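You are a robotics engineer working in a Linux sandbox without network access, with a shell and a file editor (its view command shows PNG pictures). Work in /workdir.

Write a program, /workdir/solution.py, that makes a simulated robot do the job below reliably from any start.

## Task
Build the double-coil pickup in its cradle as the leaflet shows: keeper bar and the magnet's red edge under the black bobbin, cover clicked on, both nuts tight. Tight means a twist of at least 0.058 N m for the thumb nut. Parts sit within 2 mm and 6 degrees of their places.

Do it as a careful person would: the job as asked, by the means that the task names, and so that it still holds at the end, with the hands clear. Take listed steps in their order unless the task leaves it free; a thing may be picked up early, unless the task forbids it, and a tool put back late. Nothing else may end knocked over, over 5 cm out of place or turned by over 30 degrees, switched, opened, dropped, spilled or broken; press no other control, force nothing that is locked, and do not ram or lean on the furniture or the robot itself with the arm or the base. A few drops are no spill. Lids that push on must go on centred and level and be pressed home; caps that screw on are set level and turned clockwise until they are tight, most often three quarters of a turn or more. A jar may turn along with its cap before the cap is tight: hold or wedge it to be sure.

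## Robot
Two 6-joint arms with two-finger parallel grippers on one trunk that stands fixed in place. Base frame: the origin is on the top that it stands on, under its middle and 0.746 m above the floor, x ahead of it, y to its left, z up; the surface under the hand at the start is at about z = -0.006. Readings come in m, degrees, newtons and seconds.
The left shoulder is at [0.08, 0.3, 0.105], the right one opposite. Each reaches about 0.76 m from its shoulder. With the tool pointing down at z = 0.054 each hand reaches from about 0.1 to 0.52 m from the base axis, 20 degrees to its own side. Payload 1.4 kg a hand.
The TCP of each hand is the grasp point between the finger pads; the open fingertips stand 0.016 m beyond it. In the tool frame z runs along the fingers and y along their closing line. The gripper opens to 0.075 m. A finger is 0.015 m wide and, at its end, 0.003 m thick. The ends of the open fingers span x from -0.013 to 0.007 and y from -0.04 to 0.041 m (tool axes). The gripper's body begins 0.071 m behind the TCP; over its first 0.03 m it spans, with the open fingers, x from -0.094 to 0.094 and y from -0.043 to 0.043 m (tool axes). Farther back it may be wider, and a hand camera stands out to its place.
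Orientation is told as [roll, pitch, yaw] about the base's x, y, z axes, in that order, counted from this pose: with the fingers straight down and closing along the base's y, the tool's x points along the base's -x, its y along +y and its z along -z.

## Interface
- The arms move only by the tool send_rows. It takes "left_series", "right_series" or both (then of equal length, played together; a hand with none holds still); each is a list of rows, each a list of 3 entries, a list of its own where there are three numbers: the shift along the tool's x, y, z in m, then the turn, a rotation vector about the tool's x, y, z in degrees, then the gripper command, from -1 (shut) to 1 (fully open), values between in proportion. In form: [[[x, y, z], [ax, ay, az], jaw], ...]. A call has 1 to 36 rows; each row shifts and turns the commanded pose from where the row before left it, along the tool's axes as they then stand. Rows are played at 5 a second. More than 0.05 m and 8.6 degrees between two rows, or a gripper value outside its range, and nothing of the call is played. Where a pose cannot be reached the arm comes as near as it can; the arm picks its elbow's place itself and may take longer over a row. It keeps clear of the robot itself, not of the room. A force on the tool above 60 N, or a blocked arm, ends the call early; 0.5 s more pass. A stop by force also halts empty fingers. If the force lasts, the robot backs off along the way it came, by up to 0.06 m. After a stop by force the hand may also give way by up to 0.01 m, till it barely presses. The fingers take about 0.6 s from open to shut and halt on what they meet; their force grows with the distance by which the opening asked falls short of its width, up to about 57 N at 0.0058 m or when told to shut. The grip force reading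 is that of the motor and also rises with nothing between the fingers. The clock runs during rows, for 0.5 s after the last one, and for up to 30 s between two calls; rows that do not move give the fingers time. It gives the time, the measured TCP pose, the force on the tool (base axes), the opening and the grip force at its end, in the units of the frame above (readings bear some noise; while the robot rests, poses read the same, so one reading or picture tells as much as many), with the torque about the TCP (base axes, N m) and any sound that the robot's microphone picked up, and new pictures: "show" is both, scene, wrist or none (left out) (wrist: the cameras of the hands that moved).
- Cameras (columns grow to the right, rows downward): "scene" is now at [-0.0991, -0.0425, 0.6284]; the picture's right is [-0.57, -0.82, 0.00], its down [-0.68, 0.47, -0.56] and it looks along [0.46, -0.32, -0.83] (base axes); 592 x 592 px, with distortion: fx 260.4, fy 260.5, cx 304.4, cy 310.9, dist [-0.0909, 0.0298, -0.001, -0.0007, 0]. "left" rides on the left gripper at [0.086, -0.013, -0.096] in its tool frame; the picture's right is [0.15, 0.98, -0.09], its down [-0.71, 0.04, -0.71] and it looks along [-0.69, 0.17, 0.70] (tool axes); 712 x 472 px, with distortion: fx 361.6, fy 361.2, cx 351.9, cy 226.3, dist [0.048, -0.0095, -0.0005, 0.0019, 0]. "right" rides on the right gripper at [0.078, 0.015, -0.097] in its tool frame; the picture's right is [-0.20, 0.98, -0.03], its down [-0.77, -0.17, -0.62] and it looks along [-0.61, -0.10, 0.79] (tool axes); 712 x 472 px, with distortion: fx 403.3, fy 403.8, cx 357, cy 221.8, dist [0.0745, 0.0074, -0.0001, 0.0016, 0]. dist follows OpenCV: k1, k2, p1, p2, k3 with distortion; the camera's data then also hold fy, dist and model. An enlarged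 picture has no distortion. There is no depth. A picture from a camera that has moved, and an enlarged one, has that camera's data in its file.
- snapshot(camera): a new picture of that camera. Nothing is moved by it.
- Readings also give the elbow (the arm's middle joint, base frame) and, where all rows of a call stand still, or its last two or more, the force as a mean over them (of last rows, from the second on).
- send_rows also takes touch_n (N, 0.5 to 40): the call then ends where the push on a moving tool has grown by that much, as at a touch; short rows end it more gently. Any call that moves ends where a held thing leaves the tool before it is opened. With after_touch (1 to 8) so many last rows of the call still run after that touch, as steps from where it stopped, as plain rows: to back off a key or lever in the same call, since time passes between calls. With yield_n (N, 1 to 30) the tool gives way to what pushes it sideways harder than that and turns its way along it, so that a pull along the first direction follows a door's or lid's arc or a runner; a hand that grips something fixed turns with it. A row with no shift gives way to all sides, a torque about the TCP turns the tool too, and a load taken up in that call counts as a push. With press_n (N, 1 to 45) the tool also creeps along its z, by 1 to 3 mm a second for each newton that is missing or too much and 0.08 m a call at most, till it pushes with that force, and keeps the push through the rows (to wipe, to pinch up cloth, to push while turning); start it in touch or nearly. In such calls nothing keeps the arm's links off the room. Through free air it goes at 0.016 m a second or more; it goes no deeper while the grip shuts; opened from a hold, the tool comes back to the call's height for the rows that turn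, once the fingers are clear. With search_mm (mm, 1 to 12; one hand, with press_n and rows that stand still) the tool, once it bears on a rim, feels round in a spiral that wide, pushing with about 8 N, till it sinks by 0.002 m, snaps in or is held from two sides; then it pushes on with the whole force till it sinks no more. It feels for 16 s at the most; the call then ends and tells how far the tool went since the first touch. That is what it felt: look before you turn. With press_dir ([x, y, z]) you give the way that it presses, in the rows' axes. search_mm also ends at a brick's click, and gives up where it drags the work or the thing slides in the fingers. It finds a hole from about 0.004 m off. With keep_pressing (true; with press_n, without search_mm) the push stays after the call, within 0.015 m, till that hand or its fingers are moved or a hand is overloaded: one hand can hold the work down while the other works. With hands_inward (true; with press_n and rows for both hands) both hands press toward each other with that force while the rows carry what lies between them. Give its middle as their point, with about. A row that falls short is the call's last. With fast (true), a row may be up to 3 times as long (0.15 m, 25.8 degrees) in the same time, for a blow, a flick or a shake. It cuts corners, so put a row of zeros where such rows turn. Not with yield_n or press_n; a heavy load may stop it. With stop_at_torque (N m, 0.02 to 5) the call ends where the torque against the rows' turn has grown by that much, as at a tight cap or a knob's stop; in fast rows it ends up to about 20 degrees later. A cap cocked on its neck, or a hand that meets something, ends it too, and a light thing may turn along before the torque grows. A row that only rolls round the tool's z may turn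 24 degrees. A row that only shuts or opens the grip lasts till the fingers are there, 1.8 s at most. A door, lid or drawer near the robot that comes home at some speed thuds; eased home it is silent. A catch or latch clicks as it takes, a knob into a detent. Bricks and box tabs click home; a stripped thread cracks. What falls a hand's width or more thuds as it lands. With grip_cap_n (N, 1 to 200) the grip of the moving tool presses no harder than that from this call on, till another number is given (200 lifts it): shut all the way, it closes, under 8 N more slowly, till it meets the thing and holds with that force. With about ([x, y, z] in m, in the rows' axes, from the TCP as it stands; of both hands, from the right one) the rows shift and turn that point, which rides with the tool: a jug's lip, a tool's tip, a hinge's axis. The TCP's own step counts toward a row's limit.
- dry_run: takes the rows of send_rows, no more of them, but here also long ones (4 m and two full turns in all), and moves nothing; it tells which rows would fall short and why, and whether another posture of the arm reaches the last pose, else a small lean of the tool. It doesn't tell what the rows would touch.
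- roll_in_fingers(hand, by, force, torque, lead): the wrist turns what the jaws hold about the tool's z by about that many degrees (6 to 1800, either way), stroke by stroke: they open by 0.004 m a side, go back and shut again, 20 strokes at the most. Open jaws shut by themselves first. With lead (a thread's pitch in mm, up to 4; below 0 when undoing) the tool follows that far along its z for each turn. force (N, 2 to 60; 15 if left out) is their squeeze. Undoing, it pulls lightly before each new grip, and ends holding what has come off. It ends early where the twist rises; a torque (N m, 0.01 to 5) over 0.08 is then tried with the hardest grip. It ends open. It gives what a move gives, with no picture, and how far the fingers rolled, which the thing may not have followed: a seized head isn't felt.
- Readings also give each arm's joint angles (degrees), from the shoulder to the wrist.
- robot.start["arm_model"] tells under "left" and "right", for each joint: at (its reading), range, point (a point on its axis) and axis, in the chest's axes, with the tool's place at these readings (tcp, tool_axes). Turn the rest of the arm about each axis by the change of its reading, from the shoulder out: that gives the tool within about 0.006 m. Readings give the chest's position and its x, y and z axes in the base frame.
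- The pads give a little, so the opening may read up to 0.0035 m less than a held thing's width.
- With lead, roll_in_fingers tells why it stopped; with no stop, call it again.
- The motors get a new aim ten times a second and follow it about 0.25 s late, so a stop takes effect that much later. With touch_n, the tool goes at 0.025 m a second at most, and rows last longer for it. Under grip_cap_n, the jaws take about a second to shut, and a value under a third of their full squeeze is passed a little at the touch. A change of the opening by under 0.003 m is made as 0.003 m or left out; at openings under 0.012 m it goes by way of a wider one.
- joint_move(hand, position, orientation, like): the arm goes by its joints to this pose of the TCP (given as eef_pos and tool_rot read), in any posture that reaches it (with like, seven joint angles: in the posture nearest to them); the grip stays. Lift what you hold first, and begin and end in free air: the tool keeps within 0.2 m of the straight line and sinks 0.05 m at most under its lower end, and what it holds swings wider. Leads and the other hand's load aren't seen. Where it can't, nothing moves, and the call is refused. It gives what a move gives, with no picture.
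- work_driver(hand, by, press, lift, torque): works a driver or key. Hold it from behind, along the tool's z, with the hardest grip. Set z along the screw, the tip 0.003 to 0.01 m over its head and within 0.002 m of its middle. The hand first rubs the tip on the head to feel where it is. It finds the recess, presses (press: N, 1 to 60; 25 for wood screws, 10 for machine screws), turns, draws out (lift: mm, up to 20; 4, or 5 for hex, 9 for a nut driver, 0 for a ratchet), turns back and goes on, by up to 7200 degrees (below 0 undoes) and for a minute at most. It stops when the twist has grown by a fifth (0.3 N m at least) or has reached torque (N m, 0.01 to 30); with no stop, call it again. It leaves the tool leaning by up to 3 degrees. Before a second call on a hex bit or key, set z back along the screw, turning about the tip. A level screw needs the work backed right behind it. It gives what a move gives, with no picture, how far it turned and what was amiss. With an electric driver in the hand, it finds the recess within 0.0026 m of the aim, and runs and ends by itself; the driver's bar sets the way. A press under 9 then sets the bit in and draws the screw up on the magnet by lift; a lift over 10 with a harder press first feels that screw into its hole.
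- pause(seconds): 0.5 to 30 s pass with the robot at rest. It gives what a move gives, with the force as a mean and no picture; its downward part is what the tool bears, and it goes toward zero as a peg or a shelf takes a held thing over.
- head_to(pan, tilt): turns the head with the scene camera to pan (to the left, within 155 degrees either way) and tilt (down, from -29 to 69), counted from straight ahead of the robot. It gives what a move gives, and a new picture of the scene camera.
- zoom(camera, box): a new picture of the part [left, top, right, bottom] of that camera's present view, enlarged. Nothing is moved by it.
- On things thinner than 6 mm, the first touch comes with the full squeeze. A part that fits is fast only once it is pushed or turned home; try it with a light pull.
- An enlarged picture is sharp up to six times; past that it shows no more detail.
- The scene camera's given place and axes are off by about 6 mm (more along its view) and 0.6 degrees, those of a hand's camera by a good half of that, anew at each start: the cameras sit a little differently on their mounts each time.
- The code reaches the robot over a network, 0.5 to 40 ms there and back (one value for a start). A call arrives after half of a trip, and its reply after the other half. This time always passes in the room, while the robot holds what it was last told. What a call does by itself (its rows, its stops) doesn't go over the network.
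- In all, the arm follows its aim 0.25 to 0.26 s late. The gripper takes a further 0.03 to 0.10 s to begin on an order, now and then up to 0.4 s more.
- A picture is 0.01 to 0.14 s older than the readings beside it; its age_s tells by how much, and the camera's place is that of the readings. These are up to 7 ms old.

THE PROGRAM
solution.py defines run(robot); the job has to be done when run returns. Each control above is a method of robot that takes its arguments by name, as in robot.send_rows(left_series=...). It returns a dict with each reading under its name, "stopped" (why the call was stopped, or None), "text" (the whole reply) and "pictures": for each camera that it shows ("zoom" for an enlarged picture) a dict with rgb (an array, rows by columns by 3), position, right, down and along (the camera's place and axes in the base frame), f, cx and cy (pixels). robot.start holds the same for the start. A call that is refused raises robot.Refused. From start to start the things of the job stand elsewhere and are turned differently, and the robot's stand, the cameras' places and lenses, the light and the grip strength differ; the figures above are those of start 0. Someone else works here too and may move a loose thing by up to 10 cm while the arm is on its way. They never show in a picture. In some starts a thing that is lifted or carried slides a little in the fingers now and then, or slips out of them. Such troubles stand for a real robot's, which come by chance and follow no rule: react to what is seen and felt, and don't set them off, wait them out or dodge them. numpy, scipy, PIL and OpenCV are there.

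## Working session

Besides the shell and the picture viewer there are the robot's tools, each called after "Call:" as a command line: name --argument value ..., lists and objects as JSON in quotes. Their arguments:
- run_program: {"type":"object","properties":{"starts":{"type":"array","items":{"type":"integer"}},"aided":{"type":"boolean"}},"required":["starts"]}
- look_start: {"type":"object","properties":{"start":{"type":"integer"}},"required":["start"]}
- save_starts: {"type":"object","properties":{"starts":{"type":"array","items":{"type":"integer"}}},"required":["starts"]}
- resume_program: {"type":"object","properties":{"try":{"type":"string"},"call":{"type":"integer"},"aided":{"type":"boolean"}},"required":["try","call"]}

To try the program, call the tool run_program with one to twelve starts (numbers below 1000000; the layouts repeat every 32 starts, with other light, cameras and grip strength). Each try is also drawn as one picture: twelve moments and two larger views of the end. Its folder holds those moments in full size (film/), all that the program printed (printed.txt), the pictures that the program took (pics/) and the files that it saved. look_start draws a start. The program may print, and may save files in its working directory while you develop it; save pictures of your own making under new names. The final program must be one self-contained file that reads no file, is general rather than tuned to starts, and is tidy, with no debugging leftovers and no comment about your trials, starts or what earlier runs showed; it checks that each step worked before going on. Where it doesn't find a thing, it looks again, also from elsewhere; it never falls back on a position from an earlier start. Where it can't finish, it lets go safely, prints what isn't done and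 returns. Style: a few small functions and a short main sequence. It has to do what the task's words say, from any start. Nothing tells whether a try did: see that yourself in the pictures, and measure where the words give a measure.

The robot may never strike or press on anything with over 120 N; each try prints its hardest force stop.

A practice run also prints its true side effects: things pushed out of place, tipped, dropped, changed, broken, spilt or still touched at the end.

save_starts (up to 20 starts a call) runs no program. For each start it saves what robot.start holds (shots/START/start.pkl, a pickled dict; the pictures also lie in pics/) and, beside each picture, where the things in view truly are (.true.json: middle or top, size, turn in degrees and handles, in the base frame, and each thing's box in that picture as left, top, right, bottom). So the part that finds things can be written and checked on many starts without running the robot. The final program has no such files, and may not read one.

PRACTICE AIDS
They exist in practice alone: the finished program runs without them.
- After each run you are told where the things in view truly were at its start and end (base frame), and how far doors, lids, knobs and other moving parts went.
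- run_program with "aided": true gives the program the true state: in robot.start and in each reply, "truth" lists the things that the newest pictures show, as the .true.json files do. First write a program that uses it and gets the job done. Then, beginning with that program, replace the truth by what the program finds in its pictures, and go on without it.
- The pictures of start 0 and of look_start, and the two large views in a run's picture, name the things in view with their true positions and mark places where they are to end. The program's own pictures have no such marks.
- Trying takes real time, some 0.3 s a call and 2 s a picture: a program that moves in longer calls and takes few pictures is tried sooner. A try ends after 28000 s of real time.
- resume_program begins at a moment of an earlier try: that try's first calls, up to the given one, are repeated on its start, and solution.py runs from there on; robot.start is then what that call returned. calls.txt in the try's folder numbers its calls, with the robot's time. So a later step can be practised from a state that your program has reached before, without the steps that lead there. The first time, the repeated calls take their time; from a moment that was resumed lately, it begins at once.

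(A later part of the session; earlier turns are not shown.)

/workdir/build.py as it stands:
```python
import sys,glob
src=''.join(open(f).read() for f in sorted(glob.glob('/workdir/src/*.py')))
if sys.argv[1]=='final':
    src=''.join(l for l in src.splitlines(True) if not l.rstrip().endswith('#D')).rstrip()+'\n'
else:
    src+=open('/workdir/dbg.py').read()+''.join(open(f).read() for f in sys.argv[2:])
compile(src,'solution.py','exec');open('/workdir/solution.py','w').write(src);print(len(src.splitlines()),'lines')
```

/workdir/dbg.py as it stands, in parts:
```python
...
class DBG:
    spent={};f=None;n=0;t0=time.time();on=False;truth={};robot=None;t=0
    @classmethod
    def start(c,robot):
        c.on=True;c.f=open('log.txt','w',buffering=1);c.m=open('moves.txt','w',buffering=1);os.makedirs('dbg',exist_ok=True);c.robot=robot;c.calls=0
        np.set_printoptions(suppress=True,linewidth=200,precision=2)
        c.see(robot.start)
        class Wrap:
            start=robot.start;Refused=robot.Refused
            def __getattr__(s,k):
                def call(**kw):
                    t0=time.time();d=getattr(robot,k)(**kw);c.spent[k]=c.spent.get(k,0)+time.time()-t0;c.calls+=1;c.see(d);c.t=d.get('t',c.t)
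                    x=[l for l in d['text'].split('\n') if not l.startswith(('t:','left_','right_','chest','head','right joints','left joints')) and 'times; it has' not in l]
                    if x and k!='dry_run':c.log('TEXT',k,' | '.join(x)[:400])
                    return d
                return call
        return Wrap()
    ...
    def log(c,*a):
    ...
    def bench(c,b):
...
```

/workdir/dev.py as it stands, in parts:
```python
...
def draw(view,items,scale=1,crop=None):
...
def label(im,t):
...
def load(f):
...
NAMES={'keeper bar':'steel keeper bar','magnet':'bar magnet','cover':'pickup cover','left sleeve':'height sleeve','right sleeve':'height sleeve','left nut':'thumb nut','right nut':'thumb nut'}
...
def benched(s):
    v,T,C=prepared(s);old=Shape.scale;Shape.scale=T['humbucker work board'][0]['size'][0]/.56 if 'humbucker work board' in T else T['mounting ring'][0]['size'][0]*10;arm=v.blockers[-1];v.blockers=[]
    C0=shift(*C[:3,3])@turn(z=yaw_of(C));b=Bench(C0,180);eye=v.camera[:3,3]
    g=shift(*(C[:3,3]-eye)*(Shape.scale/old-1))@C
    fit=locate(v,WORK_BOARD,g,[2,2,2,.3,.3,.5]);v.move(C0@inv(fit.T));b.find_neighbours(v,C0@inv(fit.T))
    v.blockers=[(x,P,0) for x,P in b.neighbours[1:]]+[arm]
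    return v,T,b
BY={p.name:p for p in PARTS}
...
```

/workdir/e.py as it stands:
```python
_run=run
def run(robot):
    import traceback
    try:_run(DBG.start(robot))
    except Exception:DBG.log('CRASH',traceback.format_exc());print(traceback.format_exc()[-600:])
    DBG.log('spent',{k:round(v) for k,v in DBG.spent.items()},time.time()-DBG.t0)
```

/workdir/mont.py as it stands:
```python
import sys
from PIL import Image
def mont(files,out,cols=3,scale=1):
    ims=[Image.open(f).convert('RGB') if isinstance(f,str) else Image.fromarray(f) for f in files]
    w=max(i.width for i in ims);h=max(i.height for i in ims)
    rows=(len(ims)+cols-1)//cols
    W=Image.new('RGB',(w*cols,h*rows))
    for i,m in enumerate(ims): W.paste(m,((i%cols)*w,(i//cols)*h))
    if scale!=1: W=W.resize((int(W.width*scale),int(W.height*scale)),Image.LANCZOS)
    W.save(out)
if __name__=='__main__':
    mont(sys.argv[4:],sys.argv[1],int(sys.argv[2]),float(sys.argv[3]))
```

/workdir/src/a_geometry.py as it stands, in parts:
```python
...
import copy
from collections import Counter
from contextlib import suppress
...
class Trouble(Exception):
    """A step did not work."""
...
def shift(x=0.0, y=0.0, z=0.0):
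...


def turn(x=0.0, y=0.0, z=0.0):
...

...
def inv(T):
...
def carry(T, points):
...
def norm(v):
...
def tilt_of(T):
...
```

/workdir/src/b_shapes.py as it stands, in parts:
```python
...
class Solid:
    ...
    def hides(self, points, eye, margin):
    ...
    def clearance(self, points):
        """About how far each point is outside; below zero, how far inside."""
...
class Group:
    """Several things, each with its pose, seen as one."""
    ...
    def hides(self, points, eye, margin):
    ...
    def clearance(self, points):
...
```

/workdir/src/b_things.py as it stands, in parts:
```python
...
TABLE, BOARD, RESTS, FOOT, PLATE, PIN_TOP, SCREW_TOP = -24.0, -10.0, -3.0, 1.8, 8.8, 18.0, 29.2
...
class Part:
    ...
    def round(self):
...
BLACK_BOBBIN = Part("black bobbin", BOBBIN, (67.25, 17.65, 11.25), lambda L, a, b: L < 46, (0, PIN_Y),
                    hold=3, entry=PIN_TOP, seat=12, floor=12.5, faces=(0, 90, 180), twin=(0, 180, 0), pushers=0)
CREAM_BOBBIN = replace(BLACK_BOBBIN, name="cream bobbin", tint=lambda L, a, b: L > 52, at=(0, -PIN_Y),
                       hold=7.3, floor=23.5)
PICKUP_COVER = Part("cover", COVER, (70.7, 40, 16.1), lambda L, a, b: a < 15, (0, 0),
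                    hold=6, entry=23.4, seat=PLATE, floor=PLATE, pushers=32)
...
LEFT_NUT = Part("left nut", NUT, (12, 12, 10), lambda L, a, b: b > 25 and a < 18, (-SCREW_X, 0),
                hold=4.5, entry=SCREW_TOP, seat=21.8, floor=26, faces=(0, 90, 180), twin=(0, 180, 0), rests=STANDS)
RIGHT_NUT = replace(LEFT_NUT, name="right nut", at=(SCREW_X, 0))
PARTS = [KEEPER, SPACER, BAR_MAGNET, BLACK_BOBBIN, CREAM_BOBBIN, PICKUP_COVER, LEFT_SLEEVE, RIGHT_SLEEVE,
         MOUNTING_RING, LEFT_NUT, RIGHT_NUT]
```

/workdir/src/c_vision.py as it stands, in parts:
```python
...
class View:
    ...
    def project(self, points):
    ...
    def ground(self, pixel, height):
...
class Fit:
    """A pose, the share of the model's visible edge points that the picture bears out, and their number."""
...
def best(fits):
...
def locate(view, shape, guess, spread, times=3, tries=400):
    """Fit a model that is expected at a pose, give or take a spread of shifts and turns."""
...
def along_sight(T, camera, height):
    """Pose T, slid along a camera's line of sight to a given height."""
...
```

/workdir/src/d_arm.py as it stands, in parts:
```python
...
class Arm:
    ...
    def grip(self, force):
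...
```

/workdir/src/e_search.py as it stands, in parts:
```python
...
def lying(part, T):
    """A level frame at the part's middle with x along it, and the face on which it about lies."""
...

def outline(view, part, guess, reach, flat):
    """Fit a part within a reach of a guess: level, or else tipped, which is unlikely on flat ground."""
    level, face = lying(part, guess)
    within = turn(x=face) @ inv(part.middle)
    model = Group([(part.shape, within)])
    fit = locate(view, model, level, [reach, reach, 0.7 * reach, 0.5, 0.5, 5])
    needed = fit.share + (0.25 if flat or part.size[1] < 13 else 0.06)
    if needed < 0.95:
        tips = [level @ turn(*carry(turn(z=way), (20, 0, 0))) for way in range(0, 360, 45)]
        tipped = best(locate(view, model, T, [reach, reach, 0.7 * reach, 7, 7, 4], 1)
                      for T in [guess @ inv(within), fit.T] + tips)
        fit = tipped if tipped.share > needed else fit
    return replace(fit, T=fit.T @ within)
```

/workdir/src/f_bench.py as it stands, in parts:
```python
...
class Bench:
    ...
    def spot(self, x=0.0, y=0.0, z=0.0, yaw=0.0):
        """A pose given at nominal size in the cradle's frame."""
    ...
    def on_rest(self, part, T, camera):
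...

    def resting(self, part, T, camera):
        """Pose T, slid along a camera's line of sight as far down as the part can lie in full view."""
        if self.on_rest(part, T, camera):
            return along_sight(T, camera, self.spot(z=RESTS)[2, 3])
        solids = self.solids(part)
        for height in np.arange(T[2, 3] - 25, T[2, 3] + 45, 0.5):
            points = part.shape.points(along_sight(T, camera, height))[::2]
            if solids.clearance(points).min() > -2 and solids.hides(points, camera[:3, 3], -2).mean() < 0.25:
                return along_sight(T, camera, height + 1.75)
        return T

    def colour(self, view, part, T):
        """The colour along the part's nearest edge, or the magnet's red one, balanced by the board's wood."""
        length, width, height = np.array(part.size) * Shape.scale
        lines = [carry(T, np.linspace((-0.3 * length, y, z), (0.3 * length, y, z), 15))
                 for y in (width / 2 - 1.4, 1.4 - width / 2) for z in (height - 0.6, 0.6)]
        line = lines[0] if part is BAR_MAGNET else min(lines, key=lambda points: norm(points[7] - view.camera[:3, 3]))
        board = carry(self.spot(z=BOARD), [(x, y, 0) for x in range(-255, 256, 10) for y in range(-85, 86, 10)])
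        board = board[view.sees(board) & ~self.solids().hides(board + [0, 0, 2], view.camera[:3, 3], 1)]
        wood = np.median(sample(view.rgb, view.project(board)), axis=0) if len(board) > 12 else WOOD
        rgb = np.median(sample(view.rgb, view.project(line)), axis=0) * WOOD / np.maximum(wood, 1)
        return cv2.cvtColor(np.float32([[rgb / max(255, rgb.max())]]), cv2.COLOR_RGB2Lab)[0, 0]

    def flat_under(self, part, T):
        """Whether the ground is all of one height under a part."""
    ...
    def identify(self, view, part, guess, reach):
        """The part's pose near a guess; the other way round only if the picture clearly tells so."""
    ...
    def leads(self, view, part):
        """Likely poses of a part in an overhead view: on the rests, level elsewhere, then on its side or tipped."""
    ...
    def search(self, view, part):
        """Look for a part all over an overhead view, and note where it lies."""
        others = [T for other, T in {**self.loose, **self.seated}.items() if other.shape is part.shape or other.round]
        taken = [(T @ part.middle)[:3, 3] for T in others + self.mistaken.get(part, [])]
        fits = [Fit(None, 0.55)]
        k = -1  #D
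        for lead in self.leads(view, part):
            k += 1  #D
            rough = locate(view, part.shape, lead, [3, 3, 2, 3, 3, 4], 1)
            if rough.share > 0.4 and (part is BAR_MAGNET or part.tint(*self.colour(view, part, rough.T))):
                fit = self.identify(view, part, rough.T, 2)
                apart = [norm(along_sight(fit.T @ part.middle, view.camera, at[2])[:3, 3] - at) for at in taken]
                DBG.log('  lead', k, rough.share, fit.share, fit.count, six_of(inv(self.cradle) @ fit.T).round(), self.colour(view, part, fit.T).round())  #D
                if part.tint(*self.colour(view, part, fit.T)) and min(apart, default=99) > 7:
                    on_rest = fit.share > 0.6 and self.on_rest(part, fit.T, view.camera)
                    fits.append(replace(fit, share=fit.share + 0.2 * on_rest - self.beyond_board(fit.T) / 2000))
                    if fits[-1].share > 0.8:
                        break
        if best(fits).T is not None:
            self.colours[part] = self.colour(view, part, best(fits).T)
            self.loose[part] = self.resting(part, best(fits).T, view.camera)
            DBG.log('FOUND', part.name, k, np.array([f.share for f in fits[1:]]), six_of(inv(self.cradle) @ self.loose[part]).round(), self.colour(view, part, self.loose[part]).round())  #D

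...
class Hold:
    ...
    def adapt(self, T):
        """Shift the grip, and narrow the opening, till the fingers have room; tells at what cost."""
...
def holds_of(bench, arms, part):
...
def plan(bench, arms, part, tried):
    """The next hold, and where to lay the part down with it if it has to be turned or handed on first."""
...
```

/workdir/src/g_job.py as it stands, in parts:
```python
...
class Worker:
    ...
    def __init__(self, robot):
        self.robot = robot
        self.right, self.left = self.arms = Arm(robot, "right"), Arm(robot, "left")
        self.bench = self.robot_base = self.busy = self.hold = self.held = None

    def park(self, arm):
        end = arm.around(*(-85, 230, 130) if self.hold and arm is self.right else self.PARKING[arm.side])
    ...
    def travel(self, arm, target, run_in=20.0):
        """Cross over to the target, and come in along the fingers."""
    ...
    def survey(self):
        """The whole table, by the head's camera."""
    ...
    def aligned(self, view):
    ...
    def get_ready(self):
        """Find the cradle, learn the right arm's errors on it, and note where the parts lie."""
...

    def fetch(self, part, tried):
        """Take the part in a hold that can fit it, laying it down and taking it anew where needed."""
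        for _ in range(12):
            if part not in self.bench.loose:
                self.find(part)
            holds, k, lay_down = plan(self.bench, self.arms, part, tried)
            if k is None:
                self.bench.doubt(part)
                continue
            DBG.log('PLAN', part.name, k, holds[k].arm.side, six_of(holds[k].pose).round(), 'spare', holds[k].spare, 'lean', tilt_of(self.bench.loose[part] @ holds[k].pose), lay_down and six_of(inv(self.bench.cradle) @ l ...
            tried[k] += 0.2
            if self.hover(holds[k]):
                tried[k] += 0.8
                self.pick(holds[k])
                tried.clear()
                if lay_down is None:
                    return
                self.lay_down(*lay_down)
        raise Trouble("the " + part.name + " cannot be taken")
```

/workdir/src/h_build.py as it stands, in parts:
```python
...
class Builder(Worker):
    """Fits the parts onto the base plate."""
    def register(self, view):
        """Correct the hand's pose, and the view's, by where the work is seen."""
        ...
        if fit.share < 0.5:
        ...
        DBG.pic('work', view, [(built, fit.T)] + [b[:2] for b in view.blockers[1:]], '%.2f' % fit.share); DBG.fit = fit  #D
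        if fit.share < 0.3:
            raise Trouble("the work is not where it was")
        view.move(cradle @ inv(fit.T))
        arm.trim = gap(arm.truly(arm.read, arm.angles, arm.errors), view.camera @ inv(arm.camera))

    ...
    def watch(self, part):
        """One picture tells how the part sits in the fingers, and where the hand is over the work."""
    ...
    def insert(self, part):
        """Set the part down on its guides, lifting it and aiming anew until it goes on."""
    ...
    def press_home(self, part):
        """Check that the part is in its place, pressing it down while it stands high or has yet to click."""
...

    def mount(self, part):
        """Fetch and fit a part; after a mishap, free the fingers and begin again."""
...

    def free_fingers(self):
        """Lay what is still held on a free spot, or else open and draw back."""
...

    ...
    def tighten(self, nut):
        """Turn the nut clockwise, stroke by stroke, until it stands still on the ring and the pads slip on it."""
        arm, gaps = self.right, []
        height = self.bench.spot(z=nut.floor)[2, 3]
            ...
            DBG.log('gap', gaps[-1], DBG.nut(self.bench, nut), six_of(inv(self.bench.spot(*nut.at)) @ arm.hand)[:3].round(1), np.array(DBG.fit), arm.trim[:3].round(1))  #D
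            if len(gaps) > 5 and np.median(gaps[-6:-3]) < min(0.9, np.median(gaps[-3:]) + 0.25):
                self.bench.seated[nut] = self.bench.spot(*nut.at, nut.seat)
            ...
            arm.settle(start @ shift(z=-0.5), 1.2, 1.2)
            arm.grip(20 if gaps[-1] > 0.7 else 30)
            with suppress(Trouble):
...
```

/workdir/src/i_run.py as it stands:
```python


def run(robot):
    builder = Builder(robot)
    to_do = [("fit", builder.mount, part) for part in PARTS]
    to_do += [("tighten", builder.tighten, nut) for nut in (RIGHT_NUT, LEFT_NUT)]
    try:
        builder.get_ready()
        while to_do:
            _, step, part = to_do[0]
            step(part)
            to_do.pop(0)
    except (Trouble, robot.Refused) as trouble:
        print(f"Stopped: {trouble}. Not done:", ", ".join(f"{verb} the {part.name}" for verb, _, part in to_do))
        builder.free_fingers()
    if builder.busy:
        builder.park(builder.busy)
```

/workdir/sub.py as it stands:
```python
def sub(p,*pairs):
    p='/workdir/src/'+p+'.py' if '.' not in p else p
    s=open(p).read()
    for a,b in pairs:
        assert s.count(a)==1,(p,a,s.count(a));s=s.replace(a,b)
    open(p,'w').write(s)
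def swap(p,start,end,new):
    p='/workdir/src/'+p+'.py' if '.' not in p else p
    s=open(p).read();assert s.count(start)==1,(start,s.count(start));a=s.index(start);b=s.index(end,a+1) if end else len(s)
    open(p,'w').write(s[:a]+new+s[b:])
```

```bash
cd /workdir && sed -i 's/v.blockers=\[(x,P,0) for x,P in b.neighbours\[1:\]\]+\[arm\]/v.blockers=[(x,P,-4) for x,P in b.neighbours if x in (LEAFLET,ROBOT_FEET)]/' dev.py && cat > T2 <<'E'
#!/bin/bash
cd /workdir; (OMP_NUM_THREADS=1 python3 t2.py 32 33 34 35 37 43 44 > tmp/o1 2>&1 & OMP_NUM_THREADS=1 python3 t2.py 45 46 48 49 50 56 62 > tmp/o2 2>&1; wait; cat tmp/o1 tmp/o2)
E
chmod +x T2; ./T2
```

```text
32 44s cover [  5. -12. -15.] tilt 0/0 | left sleeve MISSING | right sleeve MISSING | mounting ring MISSING | left nut MISSING | right nut MISSING
33 39s cover [  6. -10. -13.] tilt 0/0 | right sleeve MISSING | mounting ring MISSING | left nut MISSING | right nut MISSING
34 22s 
35 34s black bobbin MISSING
37 40s cover [  8.  -6. -15.] tilt 0/0 | left sleeve MISSING | right sleeve MISSING | mounting ring MISSING | right nut MISSING
43 24s black bobbin MISSING | cover [  7.  -1. -13.] tilt 0/0
44 37s cover MISSING | right sleeve MISSING
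45 18s cover MISSING | left sleeve [ 3. -1. -0.] tilt 0/0 | right nut [4. 0. 0.] tilt 0/0
46 30s black bobbin MISSING
48 20s 
49 35s left sleeve MISSING | right sleeve MISSING | mounting ring MISSING | left nut MISSING | right nut MISSING
50 21s cream bobbin [0. 1. 1.] tilt 13/19
56 40s cream bobbin [-5. -1.  0.] tilt 90/90
62 44s cream bobbin [ 3.  4. -1.] tilt 0/0
```

```bash
cd /workdir && ./P <<'E'
from dev import *
ims=[]
for s,n in ((32,'cover'),(43,'cover'),(44,'cover'),(45,'cover'),(35,'black bobbin'),(43,'black bobbin'),(46,'black bobbin'),(37,'cover')):
    v,T,b=benched(s);L=pickle.load(open(f'tmp/loose{s}.pkl','rb'));p=BY[n];u=T[NAMES.get(n,n)][0]
    c=v.project(np.array(u['centre'])*1000);im=draw(v,[(p.shape,L[n])] if n in L else [],2)
    x,y=(c*2).astype(int);im=np.pad(im,((200,200),(200,200),(0,0)))[y+30:y+370,x:x+400]
    ims.append(label(im,f"{s} {carry(inv(b.cradle),np.array(u['centre'])*1000).round()} {u['tilt']}"))
cv2.imwrite('tmp/a.png',np.vstack([np.hstack(ims[:4]),np.hstack(ims[4:])])[...,::-1])
E
```

```text
(no output)
```

View /workdir/tmp/a.png

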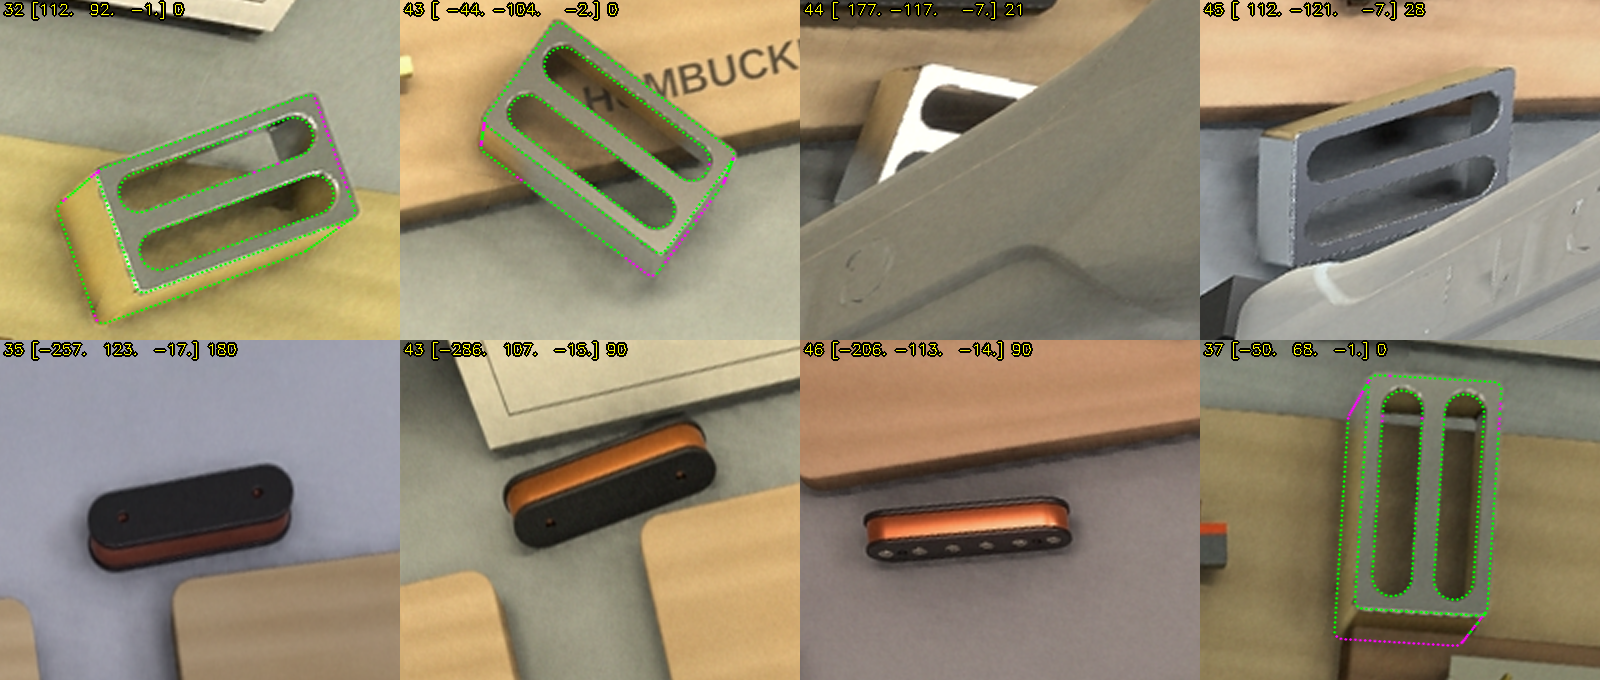

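```bash
cd /workdir && ./P <<'E'
from dev import *
for s in (35,43,46):
    v,T,b=benched(s);p=BLACK_BOBBIN;c=np.array(T[p.name][0]['centre'])*1000
    for k,lead in enumerate(b.leads(v,p)):
        if norm(v.project((lead@p.middle)[:3,3])-v.project(c))<25:
            r=locate(v,p.shape,lead,[3,3,2,3,3,4],1);f=b.identify(v,p,r.T,2)
            print(s,k,round(tilt_of(lead)),round(r.share,2),b.colour(v,p,r.T).round(),b.flat_under(p,r.T),round(f.share,2),round(tilt_of(f.T)),((f.T@p.middle)[:3,3]-c).round(),b.colour(v,p,f.T).round())
E
```

```text
35 1 0 0.45 [18.  4.  2.] True 0.52 180 [-13.   4.  13.] [21.  2.  2.]
35 15 90 0.37 [16.  2.  1.] True 0.78 138 [-12.   5.  14.] [16.  1.  0.]
35 30 20 0.5 [24. 20. 17.] True 0.51 180 [-13.   4.  13.] [21.  2.  2.]
43 10 0 0.29 [ 9. -0.  2.] False 0.75 143 [ 0. -6. 10.] [ 7. -0.  1.]
43 14 90 0.58 [11.  0.  2.] True 0.45 90 [ 0. -6. 11.] [11.  0.  2.]
43 30 20 0.39 [15.  0.  3.] False 0.78 142 [ 0. -6. 10.] [ 7. -1.  2.]
46 1 0 0.46 [15.  0.  3.] True 0.54 180 [-10.   9.  10.] [15.  0.  3.]
46 16 90 0.72 [23.  3.  4.] True 0.55 90 [-9.  8.  9.] [26.  2.  6.]
46 29 20 0.33 [46. 31. 37.] True 0.53 180 [-11.   9.  10.] [15. -0.  3.]
46 41 20 0.3 [44. 25. 26.] True 0.34 180 [-4.  6. 10.] [39. 13. 25.]
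```

```bash
cd /workdir && ./P <<'E'
from sub import *
swap('f_bench','    def resting(','    def colour(','''    def resting(self, part, T, camera):
        """Pose T, slid along a camera's line of sight as far down as the part can lie in full view."""
        if self.on_rest(part, T, camera):
            return along_sight(T, camera, self.spot(z=RESTS)[2, 3])
        solids, rims = self.solids(part), part.shape.points(inv(part.middle))[::3]
        body = carry(part.middle, np.vstack([rims, rims * [1, 1, 0.3]]))
        for height in self.spot(z=TABLE)[2, 3] + np.arange(-2, 70, 0.5):
            points = carry(along_sight(T, camera, height), body)
            if solids.clearance(points).min() > -2 and solids.hides(points, camera[:3, 3], -2).mean() < 0.25:
                return along_sight(T, camera, height + 1.75)
        return T

''')
sub('f_bench',("fit = self.identify(view, part, rough.T, 2)","fit = self.identify(view, part, self.resting(part, rough.T, view.camera), 2)"))
from dev import *
ims=[]
for s in (35,43,46):
    v,T,b=benched(s);p=BLACK_BOBBIN;c=np.array(T[p.name][0]['centre'])*1000
    for k,lead in enumerate(b.leads(v,p)):
        if norm(v.project((lead@p.middle)[:3,3])-v.project(c))<25:
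            r=locate(v,p.shape,lead,[3,3,2,3,3,4],1);g=b.resting(p,r.T,v.camera);f=b.identify(v,p,g,2)
            print(s,k,round(tilt_of(lead)),round(r.share,2),b.flat_under(p,g),round(f.share,2),round(tilt_of(f.T)),((f.T@p.middle)[:3,3]-c).round())
            ims.append(label(draw(v,[(p.shape,f.T)],3,(420,260)),f'{s} {k} {f.share:.2f}'))
cv2.imwrite('tmp/a.png',np.vstack([np.hstack(ims[i:i+3]) for i in (0,3,6)])[...,::-1])
E
```

```text
35 1 0 0.45 True 0.75 180 [-3.  4.  1.]
35 15 90 0.36 True 0.74 140 [-5.  4.  6.]
35 30 20 0.48 True 0.76 180 [-4.  4.  3.]
43 11 0 0.29 True 0.73 141 [ 9. -2. -2.]
43 14 90 0.57 True 0.75 90 [ 8. -3.  1.]
43 30 20 0.32 True 0.78 143 [ 6. -4.  2.]
46 1 0 0.38 True 0.62 180 [-6. 12. -3.]
46 16 90 0.72 True 0.74 90 [-6. 10.  1.]
46 29 20 0.39 True 0.63 180 [-7. 11.  1.]
46 41 20 0.29 False 0.44 159 [-2.  6.  7.]
```

View /workdir/tmp/a.png

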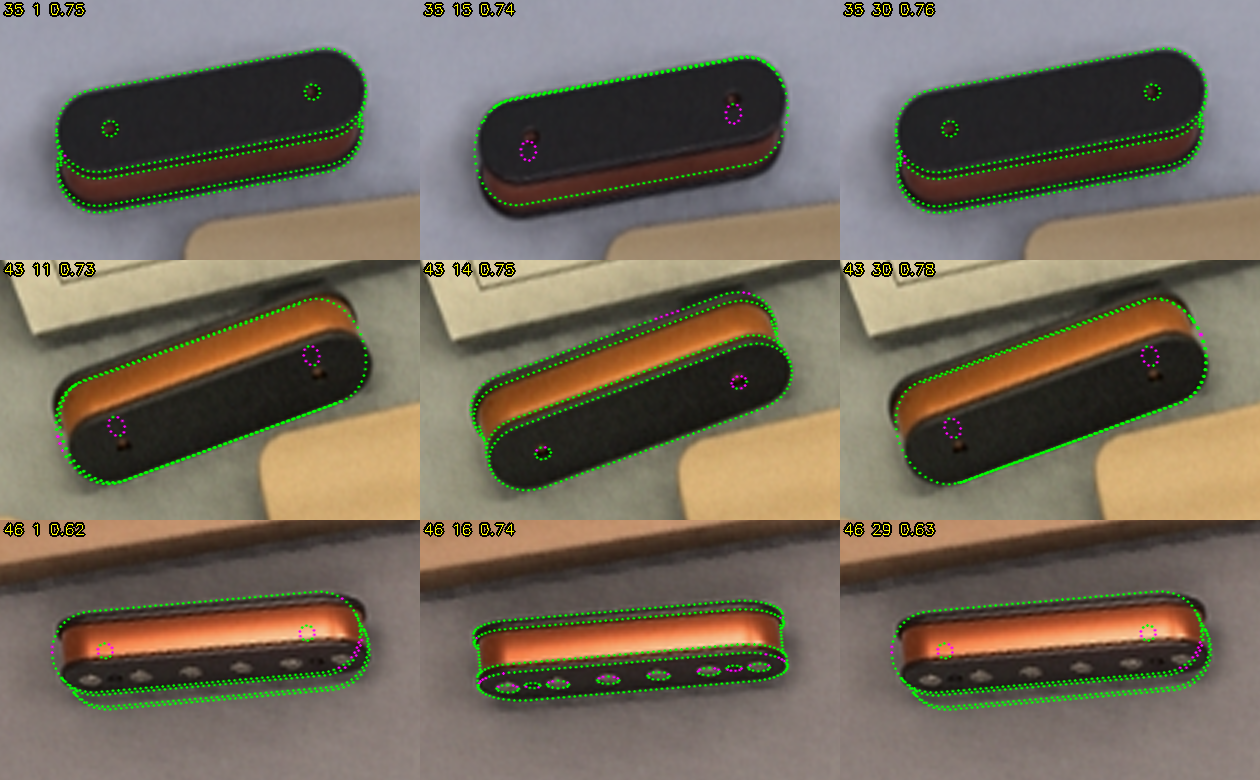

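```bash
cd /workdir && ./P <<'E'
from sub import *
swap('e_search','def outline(',None,'''def outline(view, part, guess, reach, flat):
    """Fit a part within a reach of a guess: level, on another face, or tipped, which is unlikely on flat ground."""
    def fitted(T, face, slant, times, penalty):
        within = turn(x=face) @ inv(part.middle)
        fit = locate(view, Group([(part.shape, within)]), T, [reach, reach, 0.7 * reach, slant, slant, 5], times)
        return Fit(fit.T @ within, fit.share - penalty, fit.count)

    level, face = lying(part, guess)
    fits, unlikely = [fitted(level, face, 0.5, 3, 0)], 0.22 if flat or part.size[1] < 13 else 0.06
    if fits[0].share < 0.7:
        fits += [fitted(level, other, 0.5, 2, 0.03) for other in part.faces if abs(other - face) == 90]
    if best(fits).share + unlikely < 0.92:
        tips = [level @ turn(*carry(turn(z=way), (20, 0, 0))) for way in range(0, 360, 45)]
        nearby = [T @ part.middle @ turn(x=-face) for T in (guess, fits[0].T)]
        fits += [fitted(T, face, 7, 1, unlikely) for T in nearby + tips]
    return best(fits)


''')
E
./T2
```

```text
32 54s left sleeve MISSING | right sleeve MISSING | mounting ring MISSING | left nut MISSING | right nut MISSING
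33 31s right sleeve MISSING | mounting ring MISSING | left nut MISSING | right nut MISSING
34 12s 
35 24s 
37 42s left sleeve MISSING | right sleeve MISSING | mounting ring MISSING | right nut MISSING
43 22s 
44 48s cover MISSING | right sleeve MISSING
45 21s cover MISSING | left sleeve [ 3. -1. -0.] tilt 0/0 | right nut [4. 0. 0.] tilt 0/0
46 31s 
48 21s 
49 36s left sleeve MISSING | right sleeve MISSING | mounting ring MISSING | left nut MISSING | right nut MISSING
50 34s 
56 31s 
62 17s cream bobbin [ 2.  3. -0.] tilt 0/0
```

```bash
cd /workdir && ./P <<'E'
from sub import *
sub('dbg.py',("                    return d\n                return call","                    if c.t>c.limit:raise TimeoutError\n                    return d\n                return call"),("spent={};","limit=1900;spent={};"))
swap('h_build','    def mount(','    def free_fingers(','''    def fit(self, part):
        self.fetch(part)
        self.insert(part)
        self.press_home(part)

    def persist(self, step, part):
        """Do a step; after a mishap, free the fingers, look at the bench anew and begin again."""
        for attempts_left in range(7, -1, -1):
            try:
                if attempts_left < 7:
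                    self.free_fingers()
                return step(part)
            except (Trouble, self.robot.Refused) as trouble:
                DBG.log('TROUBLE', trouble)  #D
                if not attempts_left:
                    raise trouble

''')
sub('g_job',("def fetch(self, part, tried):","def fetch(self, part):"),("plan(self.bench, self.arms, part, tried)","plan(self.bench, self.arms, part, self.tried)"),
("            tried[k] += 0.2","            self.tried[k] += 0.2"),("                tried[k] += 0.8","                self.tried[k] += 0.8"),("                tried.clear()","                self.tried.clear()"),
("self.hold = self.held = None\n","self.hold = self.held = None\n        self.tried, self.gaps = Counter(), defaultdict(list)\n"))
sub('a_geometry',("import Counter","import Counter, defaultdict"))
sub('h_build',("arm, gaps = self.right, []","arm, gaps = self.right, self.gaps[nut]"),("min(0.9, np.median","min(gaps[0] - 1, np.median"),("arm.grip(20 if gaps[-1] > 0.7 else 30)","arm.grip(28)"),
("""        if fit.share < 0.3:
            raise Trouble("the work""","""        if fit.share < 0.3:
            self.aligned(self.survey())
            raise Trouble("the work"""))
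open('src/i_run.py','w').write('''

def run(robot):
    builder = Builder(robot)
    to_do = [(builder.fit, part) for part in PARTS] + [(builder.tighten, nut) for nut in (RIGHT_NUT, LEFT_NUT)]
    try:
        builder.get_ready()
        while to_do:
            builder.persist(*to_do[0])
            to_do.pop(0)
    except (Trouble, robot.Refused) as trouble:
        print(f"Stopped: {trouble}. Not done:", ", ".join(f"{step.__name__} the {part.name}" for step, part in to_do))
        with suppress(Trouble):
            builder.free_fingers()
    if builder.busy:
        builder.park(builder.busy)
''')
open('e_hard.py','w').write('''
def run(robot):
    b=Builder(robot);DBG.limit=750
    b.get_ready()
    def take(part):
        b.fetch(part)
        b.travel(b.right,b.hold.seat@shift(z=part.entry+8)@inv(b.held));b.watch(part)
        print(part.name,'taken',DBG.t)
    todo=[]
    for part in (BLACK_BOBBIN,CREAM_BOBBIN,PICKUP_COVER):
        if part in b.bench.loose:
            T=b.bench.loose[part];hs=[h for h in holds_of(b.bench,b.arms[:1],part) if h.seat is not None]
            if tilt_of(T)<5 and min(h.adapt(T) for h in hs)<1.6:continue
        todo.append(part)
    for part in todo:
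        if b.hold:b.free_fingers()
        b.persist(take,part)
''')
E
python3 build.py dev e_hard.py e.py
```

```text
1658 lines
```

Call:
run_program --starts '[107,94,78,88]' --aided true

```text
start 107: the program ran to its end; ended at 296 s after 142 calls; force stops 0; side effects: hb bobbin black is still touched; picture: runs/029_start107/film.png
truly, at the start (base frame, m): maple spacer middle [0.239, -0.004, 0.013], turned 102.0 degrees; steel keeper bar middle [0.296, 0.01, 0.013], turned -88.0 degrees; bar magnet middle [0.349, 0.028, 0.013], turned -69.0 degrees; black bobbin middle [0.38, 0.192, -0.001], turned 104.0 degrees; cream bobbin middle [0.19, 0.103, 0.01], turned -156.0 degrees; mounting ring middle [0.322, -0.255, 0.014], turned 109.0 degrees; height sleeve middle [0.317, -0.357, 0.019], turned -77.0 degrees; height sleeve middle [0.359, -0.347, 0.019], turned -77.0 degrees; pickup cover middle [0.221, -0.094, 0.012], turned -126.0 degrees; thumb nut middle [0.401, -0.337, 0.016], turned 142.0 degrees; thumb nut middle [0.444, -0.327, 0.016], turned -71.0 degrees; cream dome knob middle [0.277, 0.262, 0.019], turned -77.0 degrees; black dome knob middle [0.265, 0.314, 0.019], turned -77.0 degrees; small silver ring nut middle [0.202, 0.227, 0.013], turned -77.0 degrees; pickup base plate middle [0.326, -0.112, 0.029], turned -77.0 degrees; humbucker work board middle [0.326, -0.112, 0.006], turned -77.0 degrees
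truly, at the end (base frame, m): maple spacer middle [0.24, -0.006, 0.013], turned 97.0 degrees; steel keeper bar middle [0.296, 0.01, 0.013], turned -88.0 degrees; bar magnet middle [0.349, 0.028, 0.013], turned -69.0 degrees; black bobbin middle [0.335, -0.109, 0.043], turned -77.0 degrees; cream bobbin middle [0.19, 0.103, 0.01], turned -156.0 degrees; mounting ring middle [0.322, -0.255, 0.014], turned 109.0 degrees; pickup cover middle [0.221, -0.094, 0.012], turned -126.0 degrees; pickup base plate middle [0.326, -0.112, 0.029], turned -76.0 degrees; humbucker work board middle [0.326, -0.112, 0.006], turned -77.0 degrees; black dome knob middle [0.265, 0.314, 0.019], turned -77.0 degrees; large ring nut middle [0.18, 0.323, 0.013], turned -77.0 degrees; alloy jig middle [0.191, 0.463, 0.013], turned -77.0 degrees; control plate work board middle [0.191, 0.463, 0.004], turned -77.0 degrees; cream dome knob middle [0.277, 0.262, 0.019], turned -77.0 degrees; small black ring nut middle [0.191, 0.275, 0.013], turned -77.0 degrees; small silver ring nut middle [0.202, 0.227, 0.013], turned -77.0 degrees
black bobbin taken 296.3

start 94: the program ran to its end; ended at 196 s after 102 calls; force stops 0; side effects: hb bobbin black is still touched; picture: runs/029_start94/film.png
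truly, at the start (base frame, m): maple spacer middle [0.252, 0.06, 0.014], turned 93.0 degrees; steel keeper bar middle [0.206, 0.056, 0.014], turned -72.0 degrees; bar magnet middle [0.308, 0.078, 0.014], turned -51.0 degrees; black bobbin middle [0.215, 0.152, 0.012], turned -68.0 degrees; cream bobbin middle [0.013, 0.15, -0.001], turned 40.0 degrees; mounting ring middle [0.262, -0.193, 0.015], turned -70.0 degrees; pickup cover middle [0.129, -0.084, 0.001], turned 87.0 degrees; thumb nut middle [0.339, -0.275, 0.018], turned 132.0 degrees; thumb nut middle [0.38, -0.267, 0.018], turned 69.0 degrees; cream dome knob middle [0.25, 0.323, 0.021], turned -80.0 degrees; black dome knob middle [0.241, 0.375, 0.021], turned -80.0 degrees; small silver ring nut middle [0.175, 0.292, 0.016], turned -80.0 degrees; control plate leaflet middle [0.426, 0.57, 0.116], turned -80.0 degrees; pickup base plate middle [0.279, -0.055, 0.029], turned -80.0 degrees; red t-shirt middle [0.638, -0.436, 0.041], its own corners (two of the hem, then the upper outer ends) [[0.547, -0.46, 0.001], [0.645, -0.415, -0.002], [0.582, -0.577, 0.009], [0.559, -0.389, -0.002]], the middle of its top edge [0.753, -0.448, 0.001], 12% lying open; humbucker work board middle [0.279, -0.055, 0.008], turned -80.0 degrees
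truly, at the end (base frame, m): maple spacer middle [0.252, 0.06, 0.014], turned 93.0 degrees; steel keeper bar middle [0.206, 0.056, 0.014], turned -72.0 degrees; bar magnet middle [0.308, 0.078, 0.014], turned -51.0 degrees; black bobbin middle [0.289, -0.053, 0.047], turned 101.0 degrees; cream bobbin middle [0.013, 0.15, -0.001], turned 40.0 degrees; mounting ring middle [0.262, -0.193, 0.015], turned -70.0 degrees; pickup cover middle [0.129, -0.084, 0.001], turned 87.0 degrees; pickup base plate middle [0.279, -0.055, 0.029], turned -80.0 degrees; humbucker work board middle [0.279, -0.055, 0.008], turned -80.0 degrees; black dome knob middle [0.241, 0.375, 0.021], turned -80.0 degrees; cream dome knob middle [0.25, 0.323, 0.021], turned -80.0 degrees; small black ring nut middle [0.166, 0.34, 0.016], turned -80.0 degrees; small silver ring nut middle [0.175, 0.292, 0.016], turned -80.0 degrees; alloy jig middle [0.176, 0.526, 0.015], turned -80.0 degrees; double-coil pickup leaflet middle [0.496, 0.016, 0.116], turned -78.0 degrees; control plate work board middle [0.176, 0.526, 0.006], turned -80.0 degrees
black bobbin taken 195.5

start 78: the program ran to its end; ended at 467 s after 243 calls; force stops 0; side effects: hb cover is still touched; picture: runs/029_start78/film.png
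truly, at the start (base frame, m): maple spacer middle [0.211, 0.043, 0.017], turned 93.0 degrees; steel keeper bar middle [0.258, 0.054, 0.017], turned -81.0 degrees; bar magnet middle [0.312, 0.061, 0.017], turned -88.0 degrees; black bobbin middle [0.136, 0.13, 0.004], turned -82.0 degrees; cream bobbin middle [0.23, 0.197, 0.014], turned 11.0 degrees; mounting ring middle [0.268, -0.201, 0.018], turned 121.0 degrees; pickup cover middle [0.173, -0.229, 0.003], turned 15.0 degrees; thumb nut middle [0.343, -0.289, 0.02], turned 131.0 degrees; thumb nut middle [0.384, -0.282, 0.02], turned 101.0 degrees; cream dome knob middle [0.266, 0.306, 0.025], turned -81.0 degrees; black dome knob middle [0.257, 0.36, 0.025], turned -81.0 degrees; small silver ring nut middle [0.187, 0.275, 0.019], turned -81.0 degrees; small black ring nut middle [0.179, 0.325, 0.019], turned -81.0 degrees; double-coil pickup leaflet middle [0.538, -0.08, 0.119], turned -81.0 degrees; control plate leaflet middle [0.443, 0.558, 0.119], turned -81.0 degrees; pickup base plate middle [0.286, -0.065, 0.032], turned -81.0 degrees
truly, at the end (base frame, m): maple spacer middle [0.211, 0.043, 0.017], turned 93.0 degrees; steel keeper bar middle [0.258, 0.054, 0.017], turned -81.0 degrees; bar magnet middle [0.312, 0.061, 0.017], turned -88.0 degrees; black bobbin middle [0.129, -0.051, 0.001], turned 69.0 degrees; cream bobbin middle [0.104, 0.1, 0.001], turned 99.0 degrees; mounting ring middle [0.268, -0.201, 0.018], turned 121.0 degrees; pickup cover middle [0.286, -0.064, 0.058], turned -81.0 degrees; pickup base plate middle [0.286, -0.065, 0.032], turned -81.0 degrees; humbucker work board middle [0.286, -0.065, 0.01], turned -81.0 degrees; black dome knob middle [0.257, 0.36, 0.025],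 turned -81.0 degrees; cream dome knob middle [0.266, 0.306, 0.025], turned -81.0 degrees; small black ring nut middle [0.179, 0.325, 0.019], turned -81.0 degrees; small silver ring nut middle [0.187, 0.275, 0.019], turned -81.0 degrees; alloy jig middle [0.192, 0.518, 0.018], turned -81.0 degrees; control plate work board middle [0.192, 0.518, 0.009], turned -81.0 degrees; double-coil pickup leaflet middle [0.538, -0.08, 0.119], turned -81.0 degrees
black bobbin taken 223.2
cream bobbin taken 339.1
cover taken 466.7

start 88: the program ran to its end; ended at 537 s after 237 calls; force stops 0; side effects: hb cover is still touched; picture: runs/029_start88/film.png
truly, at the start (base frame, m): maple spacer middle [0.306, -0.01, 0.012], turned -72.0 degrees; steel keeper bar middle [0.26, -0.022, 0.012], turned 94.0 degrees; bar magnet middle [0.362, 0.002, 0.012], turned 100.0 degrees; black bobbin middle [0.394, 0.144, 0.006], turned 55.0 degrees; cream bobbin middle [0.276, 0.139, -0.001], turned 12.0 degrees; mounting ring middle [0.321, -0.271, 0.013], turned -43.0 degrees; height sleeve middle [0.353, -0.358, 0.018], turned -80.0 degrees; pickup cover middle [0.227, -0.132, 0.009], turned -156.0 degrees; thumb nut middle [0.394, -0.351, 0.016], turned 135.0 degrees; thumb nut middle [0.435, -0.344, 0.016], turned -79.0 degrees; black dome knob middle [0.309, 0.279, 0.023], turned -80.0 degrees; cream dome knob middle [0.319, 0.22, 0.023], turned -80.0 degrees; pickup base plate middle [0.335, -0.13, 0.027], turned -80.0 degrees; small black ring nut middle [0.223, 0.241, 0.017], turned -80.0 degrees; large ring nut middle [0.214, 0.296, 0.017], turned -80.0 degrees; control plate leaflet middle [0.487, 0.494, 0.134], turned -80.0 degrees
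truly, at the end (base frame, m): maple spacer middle [0.306, -0.01, 0.012], turned -72.0 degrees; steel keeper bar middle [0.26, -0.022, 0.012], turned 94.0 degrees; bar magnet middle [0.362, 0.002, 0.012], turned 100.0 degrees; black bobbin middle [0.164, -0.028, -0.004], turned -110.0 degrees; cream bobbin middle [0.134, 0.045, -0.004], turned -80.0 degrees; mounting ring middle [0.321, -0.271, 0.013], turned -43.0 degrees; pickup cover middle [0.335, -0.129, 0.051], turned -80.0 degrees; pickup base plate middle [0.336, -0.131, 0.027], turned -80.0 degrees; humbucker work board middle [0.335, -0.13, 0.006], turned -80.0 degrees; alloy jig middle [0.237, 0.452, 0.016], turned -80.0 degrees; control plate work board middle [0.237, 0.452, 0.006], turned -80.0 degrees; large ring nut middle [0.214, 0.296, 0.017], turned -80.0 degrees; black dome knob middle [0.309, 0.279, 0.023], turned -80.0 degrees; small black ring nut middle [0.223, 0.241, 0.017], turned -80.0 degrees; cream dome knob middle [0.319, 0.22, 0.023], turned -80.0 degrees; control plate leaflet middle [0.487, 0.494, 0.134], turned -80.0 degrees
black bobbin taken 218.2
cream bobbin taken 477.1
cover taken 536.9
```

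```bash
cd /workdir; cat > S <<'E'
#!/bin/bash
# S start : short story
/workdir/L $1 "${2:-PLAN|hover|SLID|laid|TROUBLE|TEXT|CRASH|Error}" 400 | grep -v snapshot | sed -E 's/^\[([0-9]+) [0-9]+s\]/\1/; s/(PLAN [a-z ]+ [0-9]+ [a-z]+) \[[^]]*\]/\1/; s/ bobbin//; s/-0\. /0 /g; s/\. / /g; s/\.\]/]/g' | cut -c1-${3:-120}
E
chmod +x S; for s in 107 94 78 88; do echo == $s; ./S $s "FOUND (bl|cr)|PLAN|hover|SLID|laid|TROUBLE|TEXT|CRASH"; done
```

```text
== 107
47 FOUND black 41 [0.75 0.26 0.26 0.76 0.2 0.73] [-283 115 -15 0 -127 -127] [12 1 -1]
47 FOUND cream 0 [0.89] [-239 -83 -10 0 0 101] [92 0 20]
47 PLAN black 57 right spare 10 lean 36.16 [-133 -155 -12 97 -56 -41]
50 hover black 0.74 [1.8 0.3 -1.1 -0.1 0.1 -0.1] tilt 89.97
83 laid [0.1 2 -0.4 0.5 0.1 -0.1] 4.43
85 PLAN black 52 right spare 10 lean 0.0 [-142 -154 -15 81 47 47]
88 hover black 0.78 [-0.3 -0.7 0.3 0 0.1 -0.4] tilt 89.94
105 laid [1.1 0.2 0.5 0.2 -0.3 -0] 3.25
107 PLAN black 48 right spare 10 lean 36.0 [-138 -156 -21 18 0 -0]
110 hover black 0.81 [0.4 -0.8 -1.3 -0.1 -0.2 0.4] tilt 89.99
124 laid [-0.1 -0.1 10.5 -0.2 -0.2 -0.1] 4.57
126 PLAN black 1 right spare 10 lean 0.0 None
129 hover black 0.92 [9.9 -0.6 0.4 0 0 11.1] tilt 0.03
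129 PLAN black 1 right spare 10 lean 0.03 None
132 hover black 0.86 [-0.5 0.3 0.3 -0.2 0.1 -0.1] tilt 0.25
== 94
49 FOUND black 0 [0.84] [-215 -26 -9 0 0 -168] [20 1 0]
49 FOUND cream 1 [0.85] [-248 -226 -22 0 0 120] [86 -2 22]
49 PLAN black 45 right spare 10 lean 18.01 [-207 -38 -9 0 0 -90]
52 hover black 0.77 [0.4 0.1 -0.9 -0.6 1.3 0.3] tilt 1.39
82 laid [-0.5 1.2 -0.6 0.2 0.2 0.1] 3.45
84 PLAN black 1 right spare 10 lean 0.0 None
87 hover black 0.85 [1.1 1.6 -0.5 0 0.2 -0] tilt 0.18
== 78
48 FOUND black 41 [0.75 0.54 0.48 0.5 0.48 0.75] [-216 -110 -15 90 -1 -1] [28 4 3]
48 FOUND cream 0 [0.85] [-267 -13 -10 0 0 92] [88 -6 16]
48 PLAN black 48 right spare 10 lean 36.13 [-94 -152 -20 16 -9 -59]
51 hover black 0.78 [2.3 -0.6 0 -0.3 0.1 -0.1] tilt 89.95
62 laid [-0.1 0.3 7.7 0.2 -0.3 -0.1] 3.04
64 PLAN black 1 right spare 10 lean 0.0 None
67 hover black 0.92 [5.3 -2.2 0.6 -0.1 0.1 -13.5] tilt 0.11
67 PLAN black 43 right spare 10 lean 0.11 [-96 -155 -20 0 28 178]
70 hover black 0.83 [0.4 -0.6 0.1 0.1 -0.1 -0] tilt 0.05
87 laid [-0.8 0.9 1 0.4 0.2 -0.1] 3.09
89 PLAN black 0 right spare 10 lean 0.0 None
92 hover black 0.94 [2.2 1.5 0.5 -0.1 0 -0.4] tilt 0.12
125 laid [-0.6 0.6 0.6 0.3 0 -0.1] 3.17
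127 PLAN cream 2 right spare 10 lean 18.0 [-134 -153 -23 0 0 180]
130 hover cream 0.83 [1.7 2.5 1.1 0.2 0.3 -0.1] tilt 0.33
151 laid [-0.4 0.8 0.6 0.4 0 0.1] 3.7
153 PLAN cream 0 right spare 10 lean 0.0 None
156 hover cream 0.86 [0.3 1.5 1 -0.2 0 0] tilt 0.22
195 laid [0 0.7 -0.2 0.3 0 0] 4.0
197 PLAN cover 4 right spare 10 lean 18.14 [-210 -38 -10 0 0 -90]
200 hover cover 0.68 [-2 -0.5 -0.3 0.1 -0.2 -0.1] tilt 0.12
224 laid [0.6 -0.2 -1.7 0 -0.4 -0.1] 3.62
226 PLAN cover 1 right spare 10 lean 0.0 None
230 hover cover 0.94 [1.4 1.8 0 0 0.1 -0.3] tilt 0.1
== 88
47 FOUND black 41 [0.38 0.39 0.76] [-260 101 -12 -12 30 129] [11 0 3]
47 FOUND cream 41 [0.69 0.55 0.48] [-280 -13 -14 68 71 71] [77 -4 31]
47 PLAN black 111 left spare 10 lean 24.8 [-152 -150 -20 18 5 30]
64 hover black 0.68 [2.2 -5.7 1.5 0.9 -1.7 1.4] tilt 23.89
87 laid [0.7 -5.7 -4 -0.7 -0.3 0] 3.23
89 PLAN black 1 right spare 10 lean 0.0 None
94 hover black 0.85 [-3.2 -7.8 0.7 -0.1 0.1 -0.2] tilt 0.13
123 laid [-0.1 -0.9 0.6 0.1 0.1 -0] 3.48
125 PLAN cream 50 right spare 10 lean 18.03 [-211 -14 -1 88 24 24]
128 hover cream 0.54 [-1.2 -0.8 0.6 0.3 -0.2 179.7] tilt 89.84
128 PLAN cream 55 right spare 10 lean 18.16 [-206 -15 2 105 -28 -20]
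131 hover cream 0.5 [-0.3 0 -0.1 0 0 -0] tilt 89.89
151 laid [0.6 0.5 0.9 0.2 -0.4 -0.2] 3.93
153 PLAN cream 49 right spare 10 lean 36.0 [-207 -171 -20 11 -19 -119]
156 hover cream 0.9 [2.8 -1 0.4 0 0 -0.9] tilt 90.03
177 laid [2.8 12.1 -2 1.1 -0.4 0.1] 3.02
179 PLAN cream 1 right spare 10 lean 0.0 None
182 hover cream 0.63 [2.5 16.1 1.5 -61.7 -168.6 12.1] tilt 172.32
182 PLAN cream 58 right spare 10 lean 28.32 [81 -152 -11 82 -82 -60]
185 hover cream 0.73 [1.6 -2.6 -1.5 -61.4 -168.7 12] tilt 0.05
185 PLAN cream 0 right spare 10 lean 0.05 None
188 hover cream 0.84 [0 2.7 1.7 -0.1 -0.1 0.2] tilt 0.11
222 laid [0.1 -0.1 1 0.1 0.1 0.1] 3.24
224 PLAN cover 0 right spare 10 lean 14.41 None
227 hover cover 0.76 [-0.7 -0.7 0.3 -2.8 -1.7 -0.6] tilt 15.5
```

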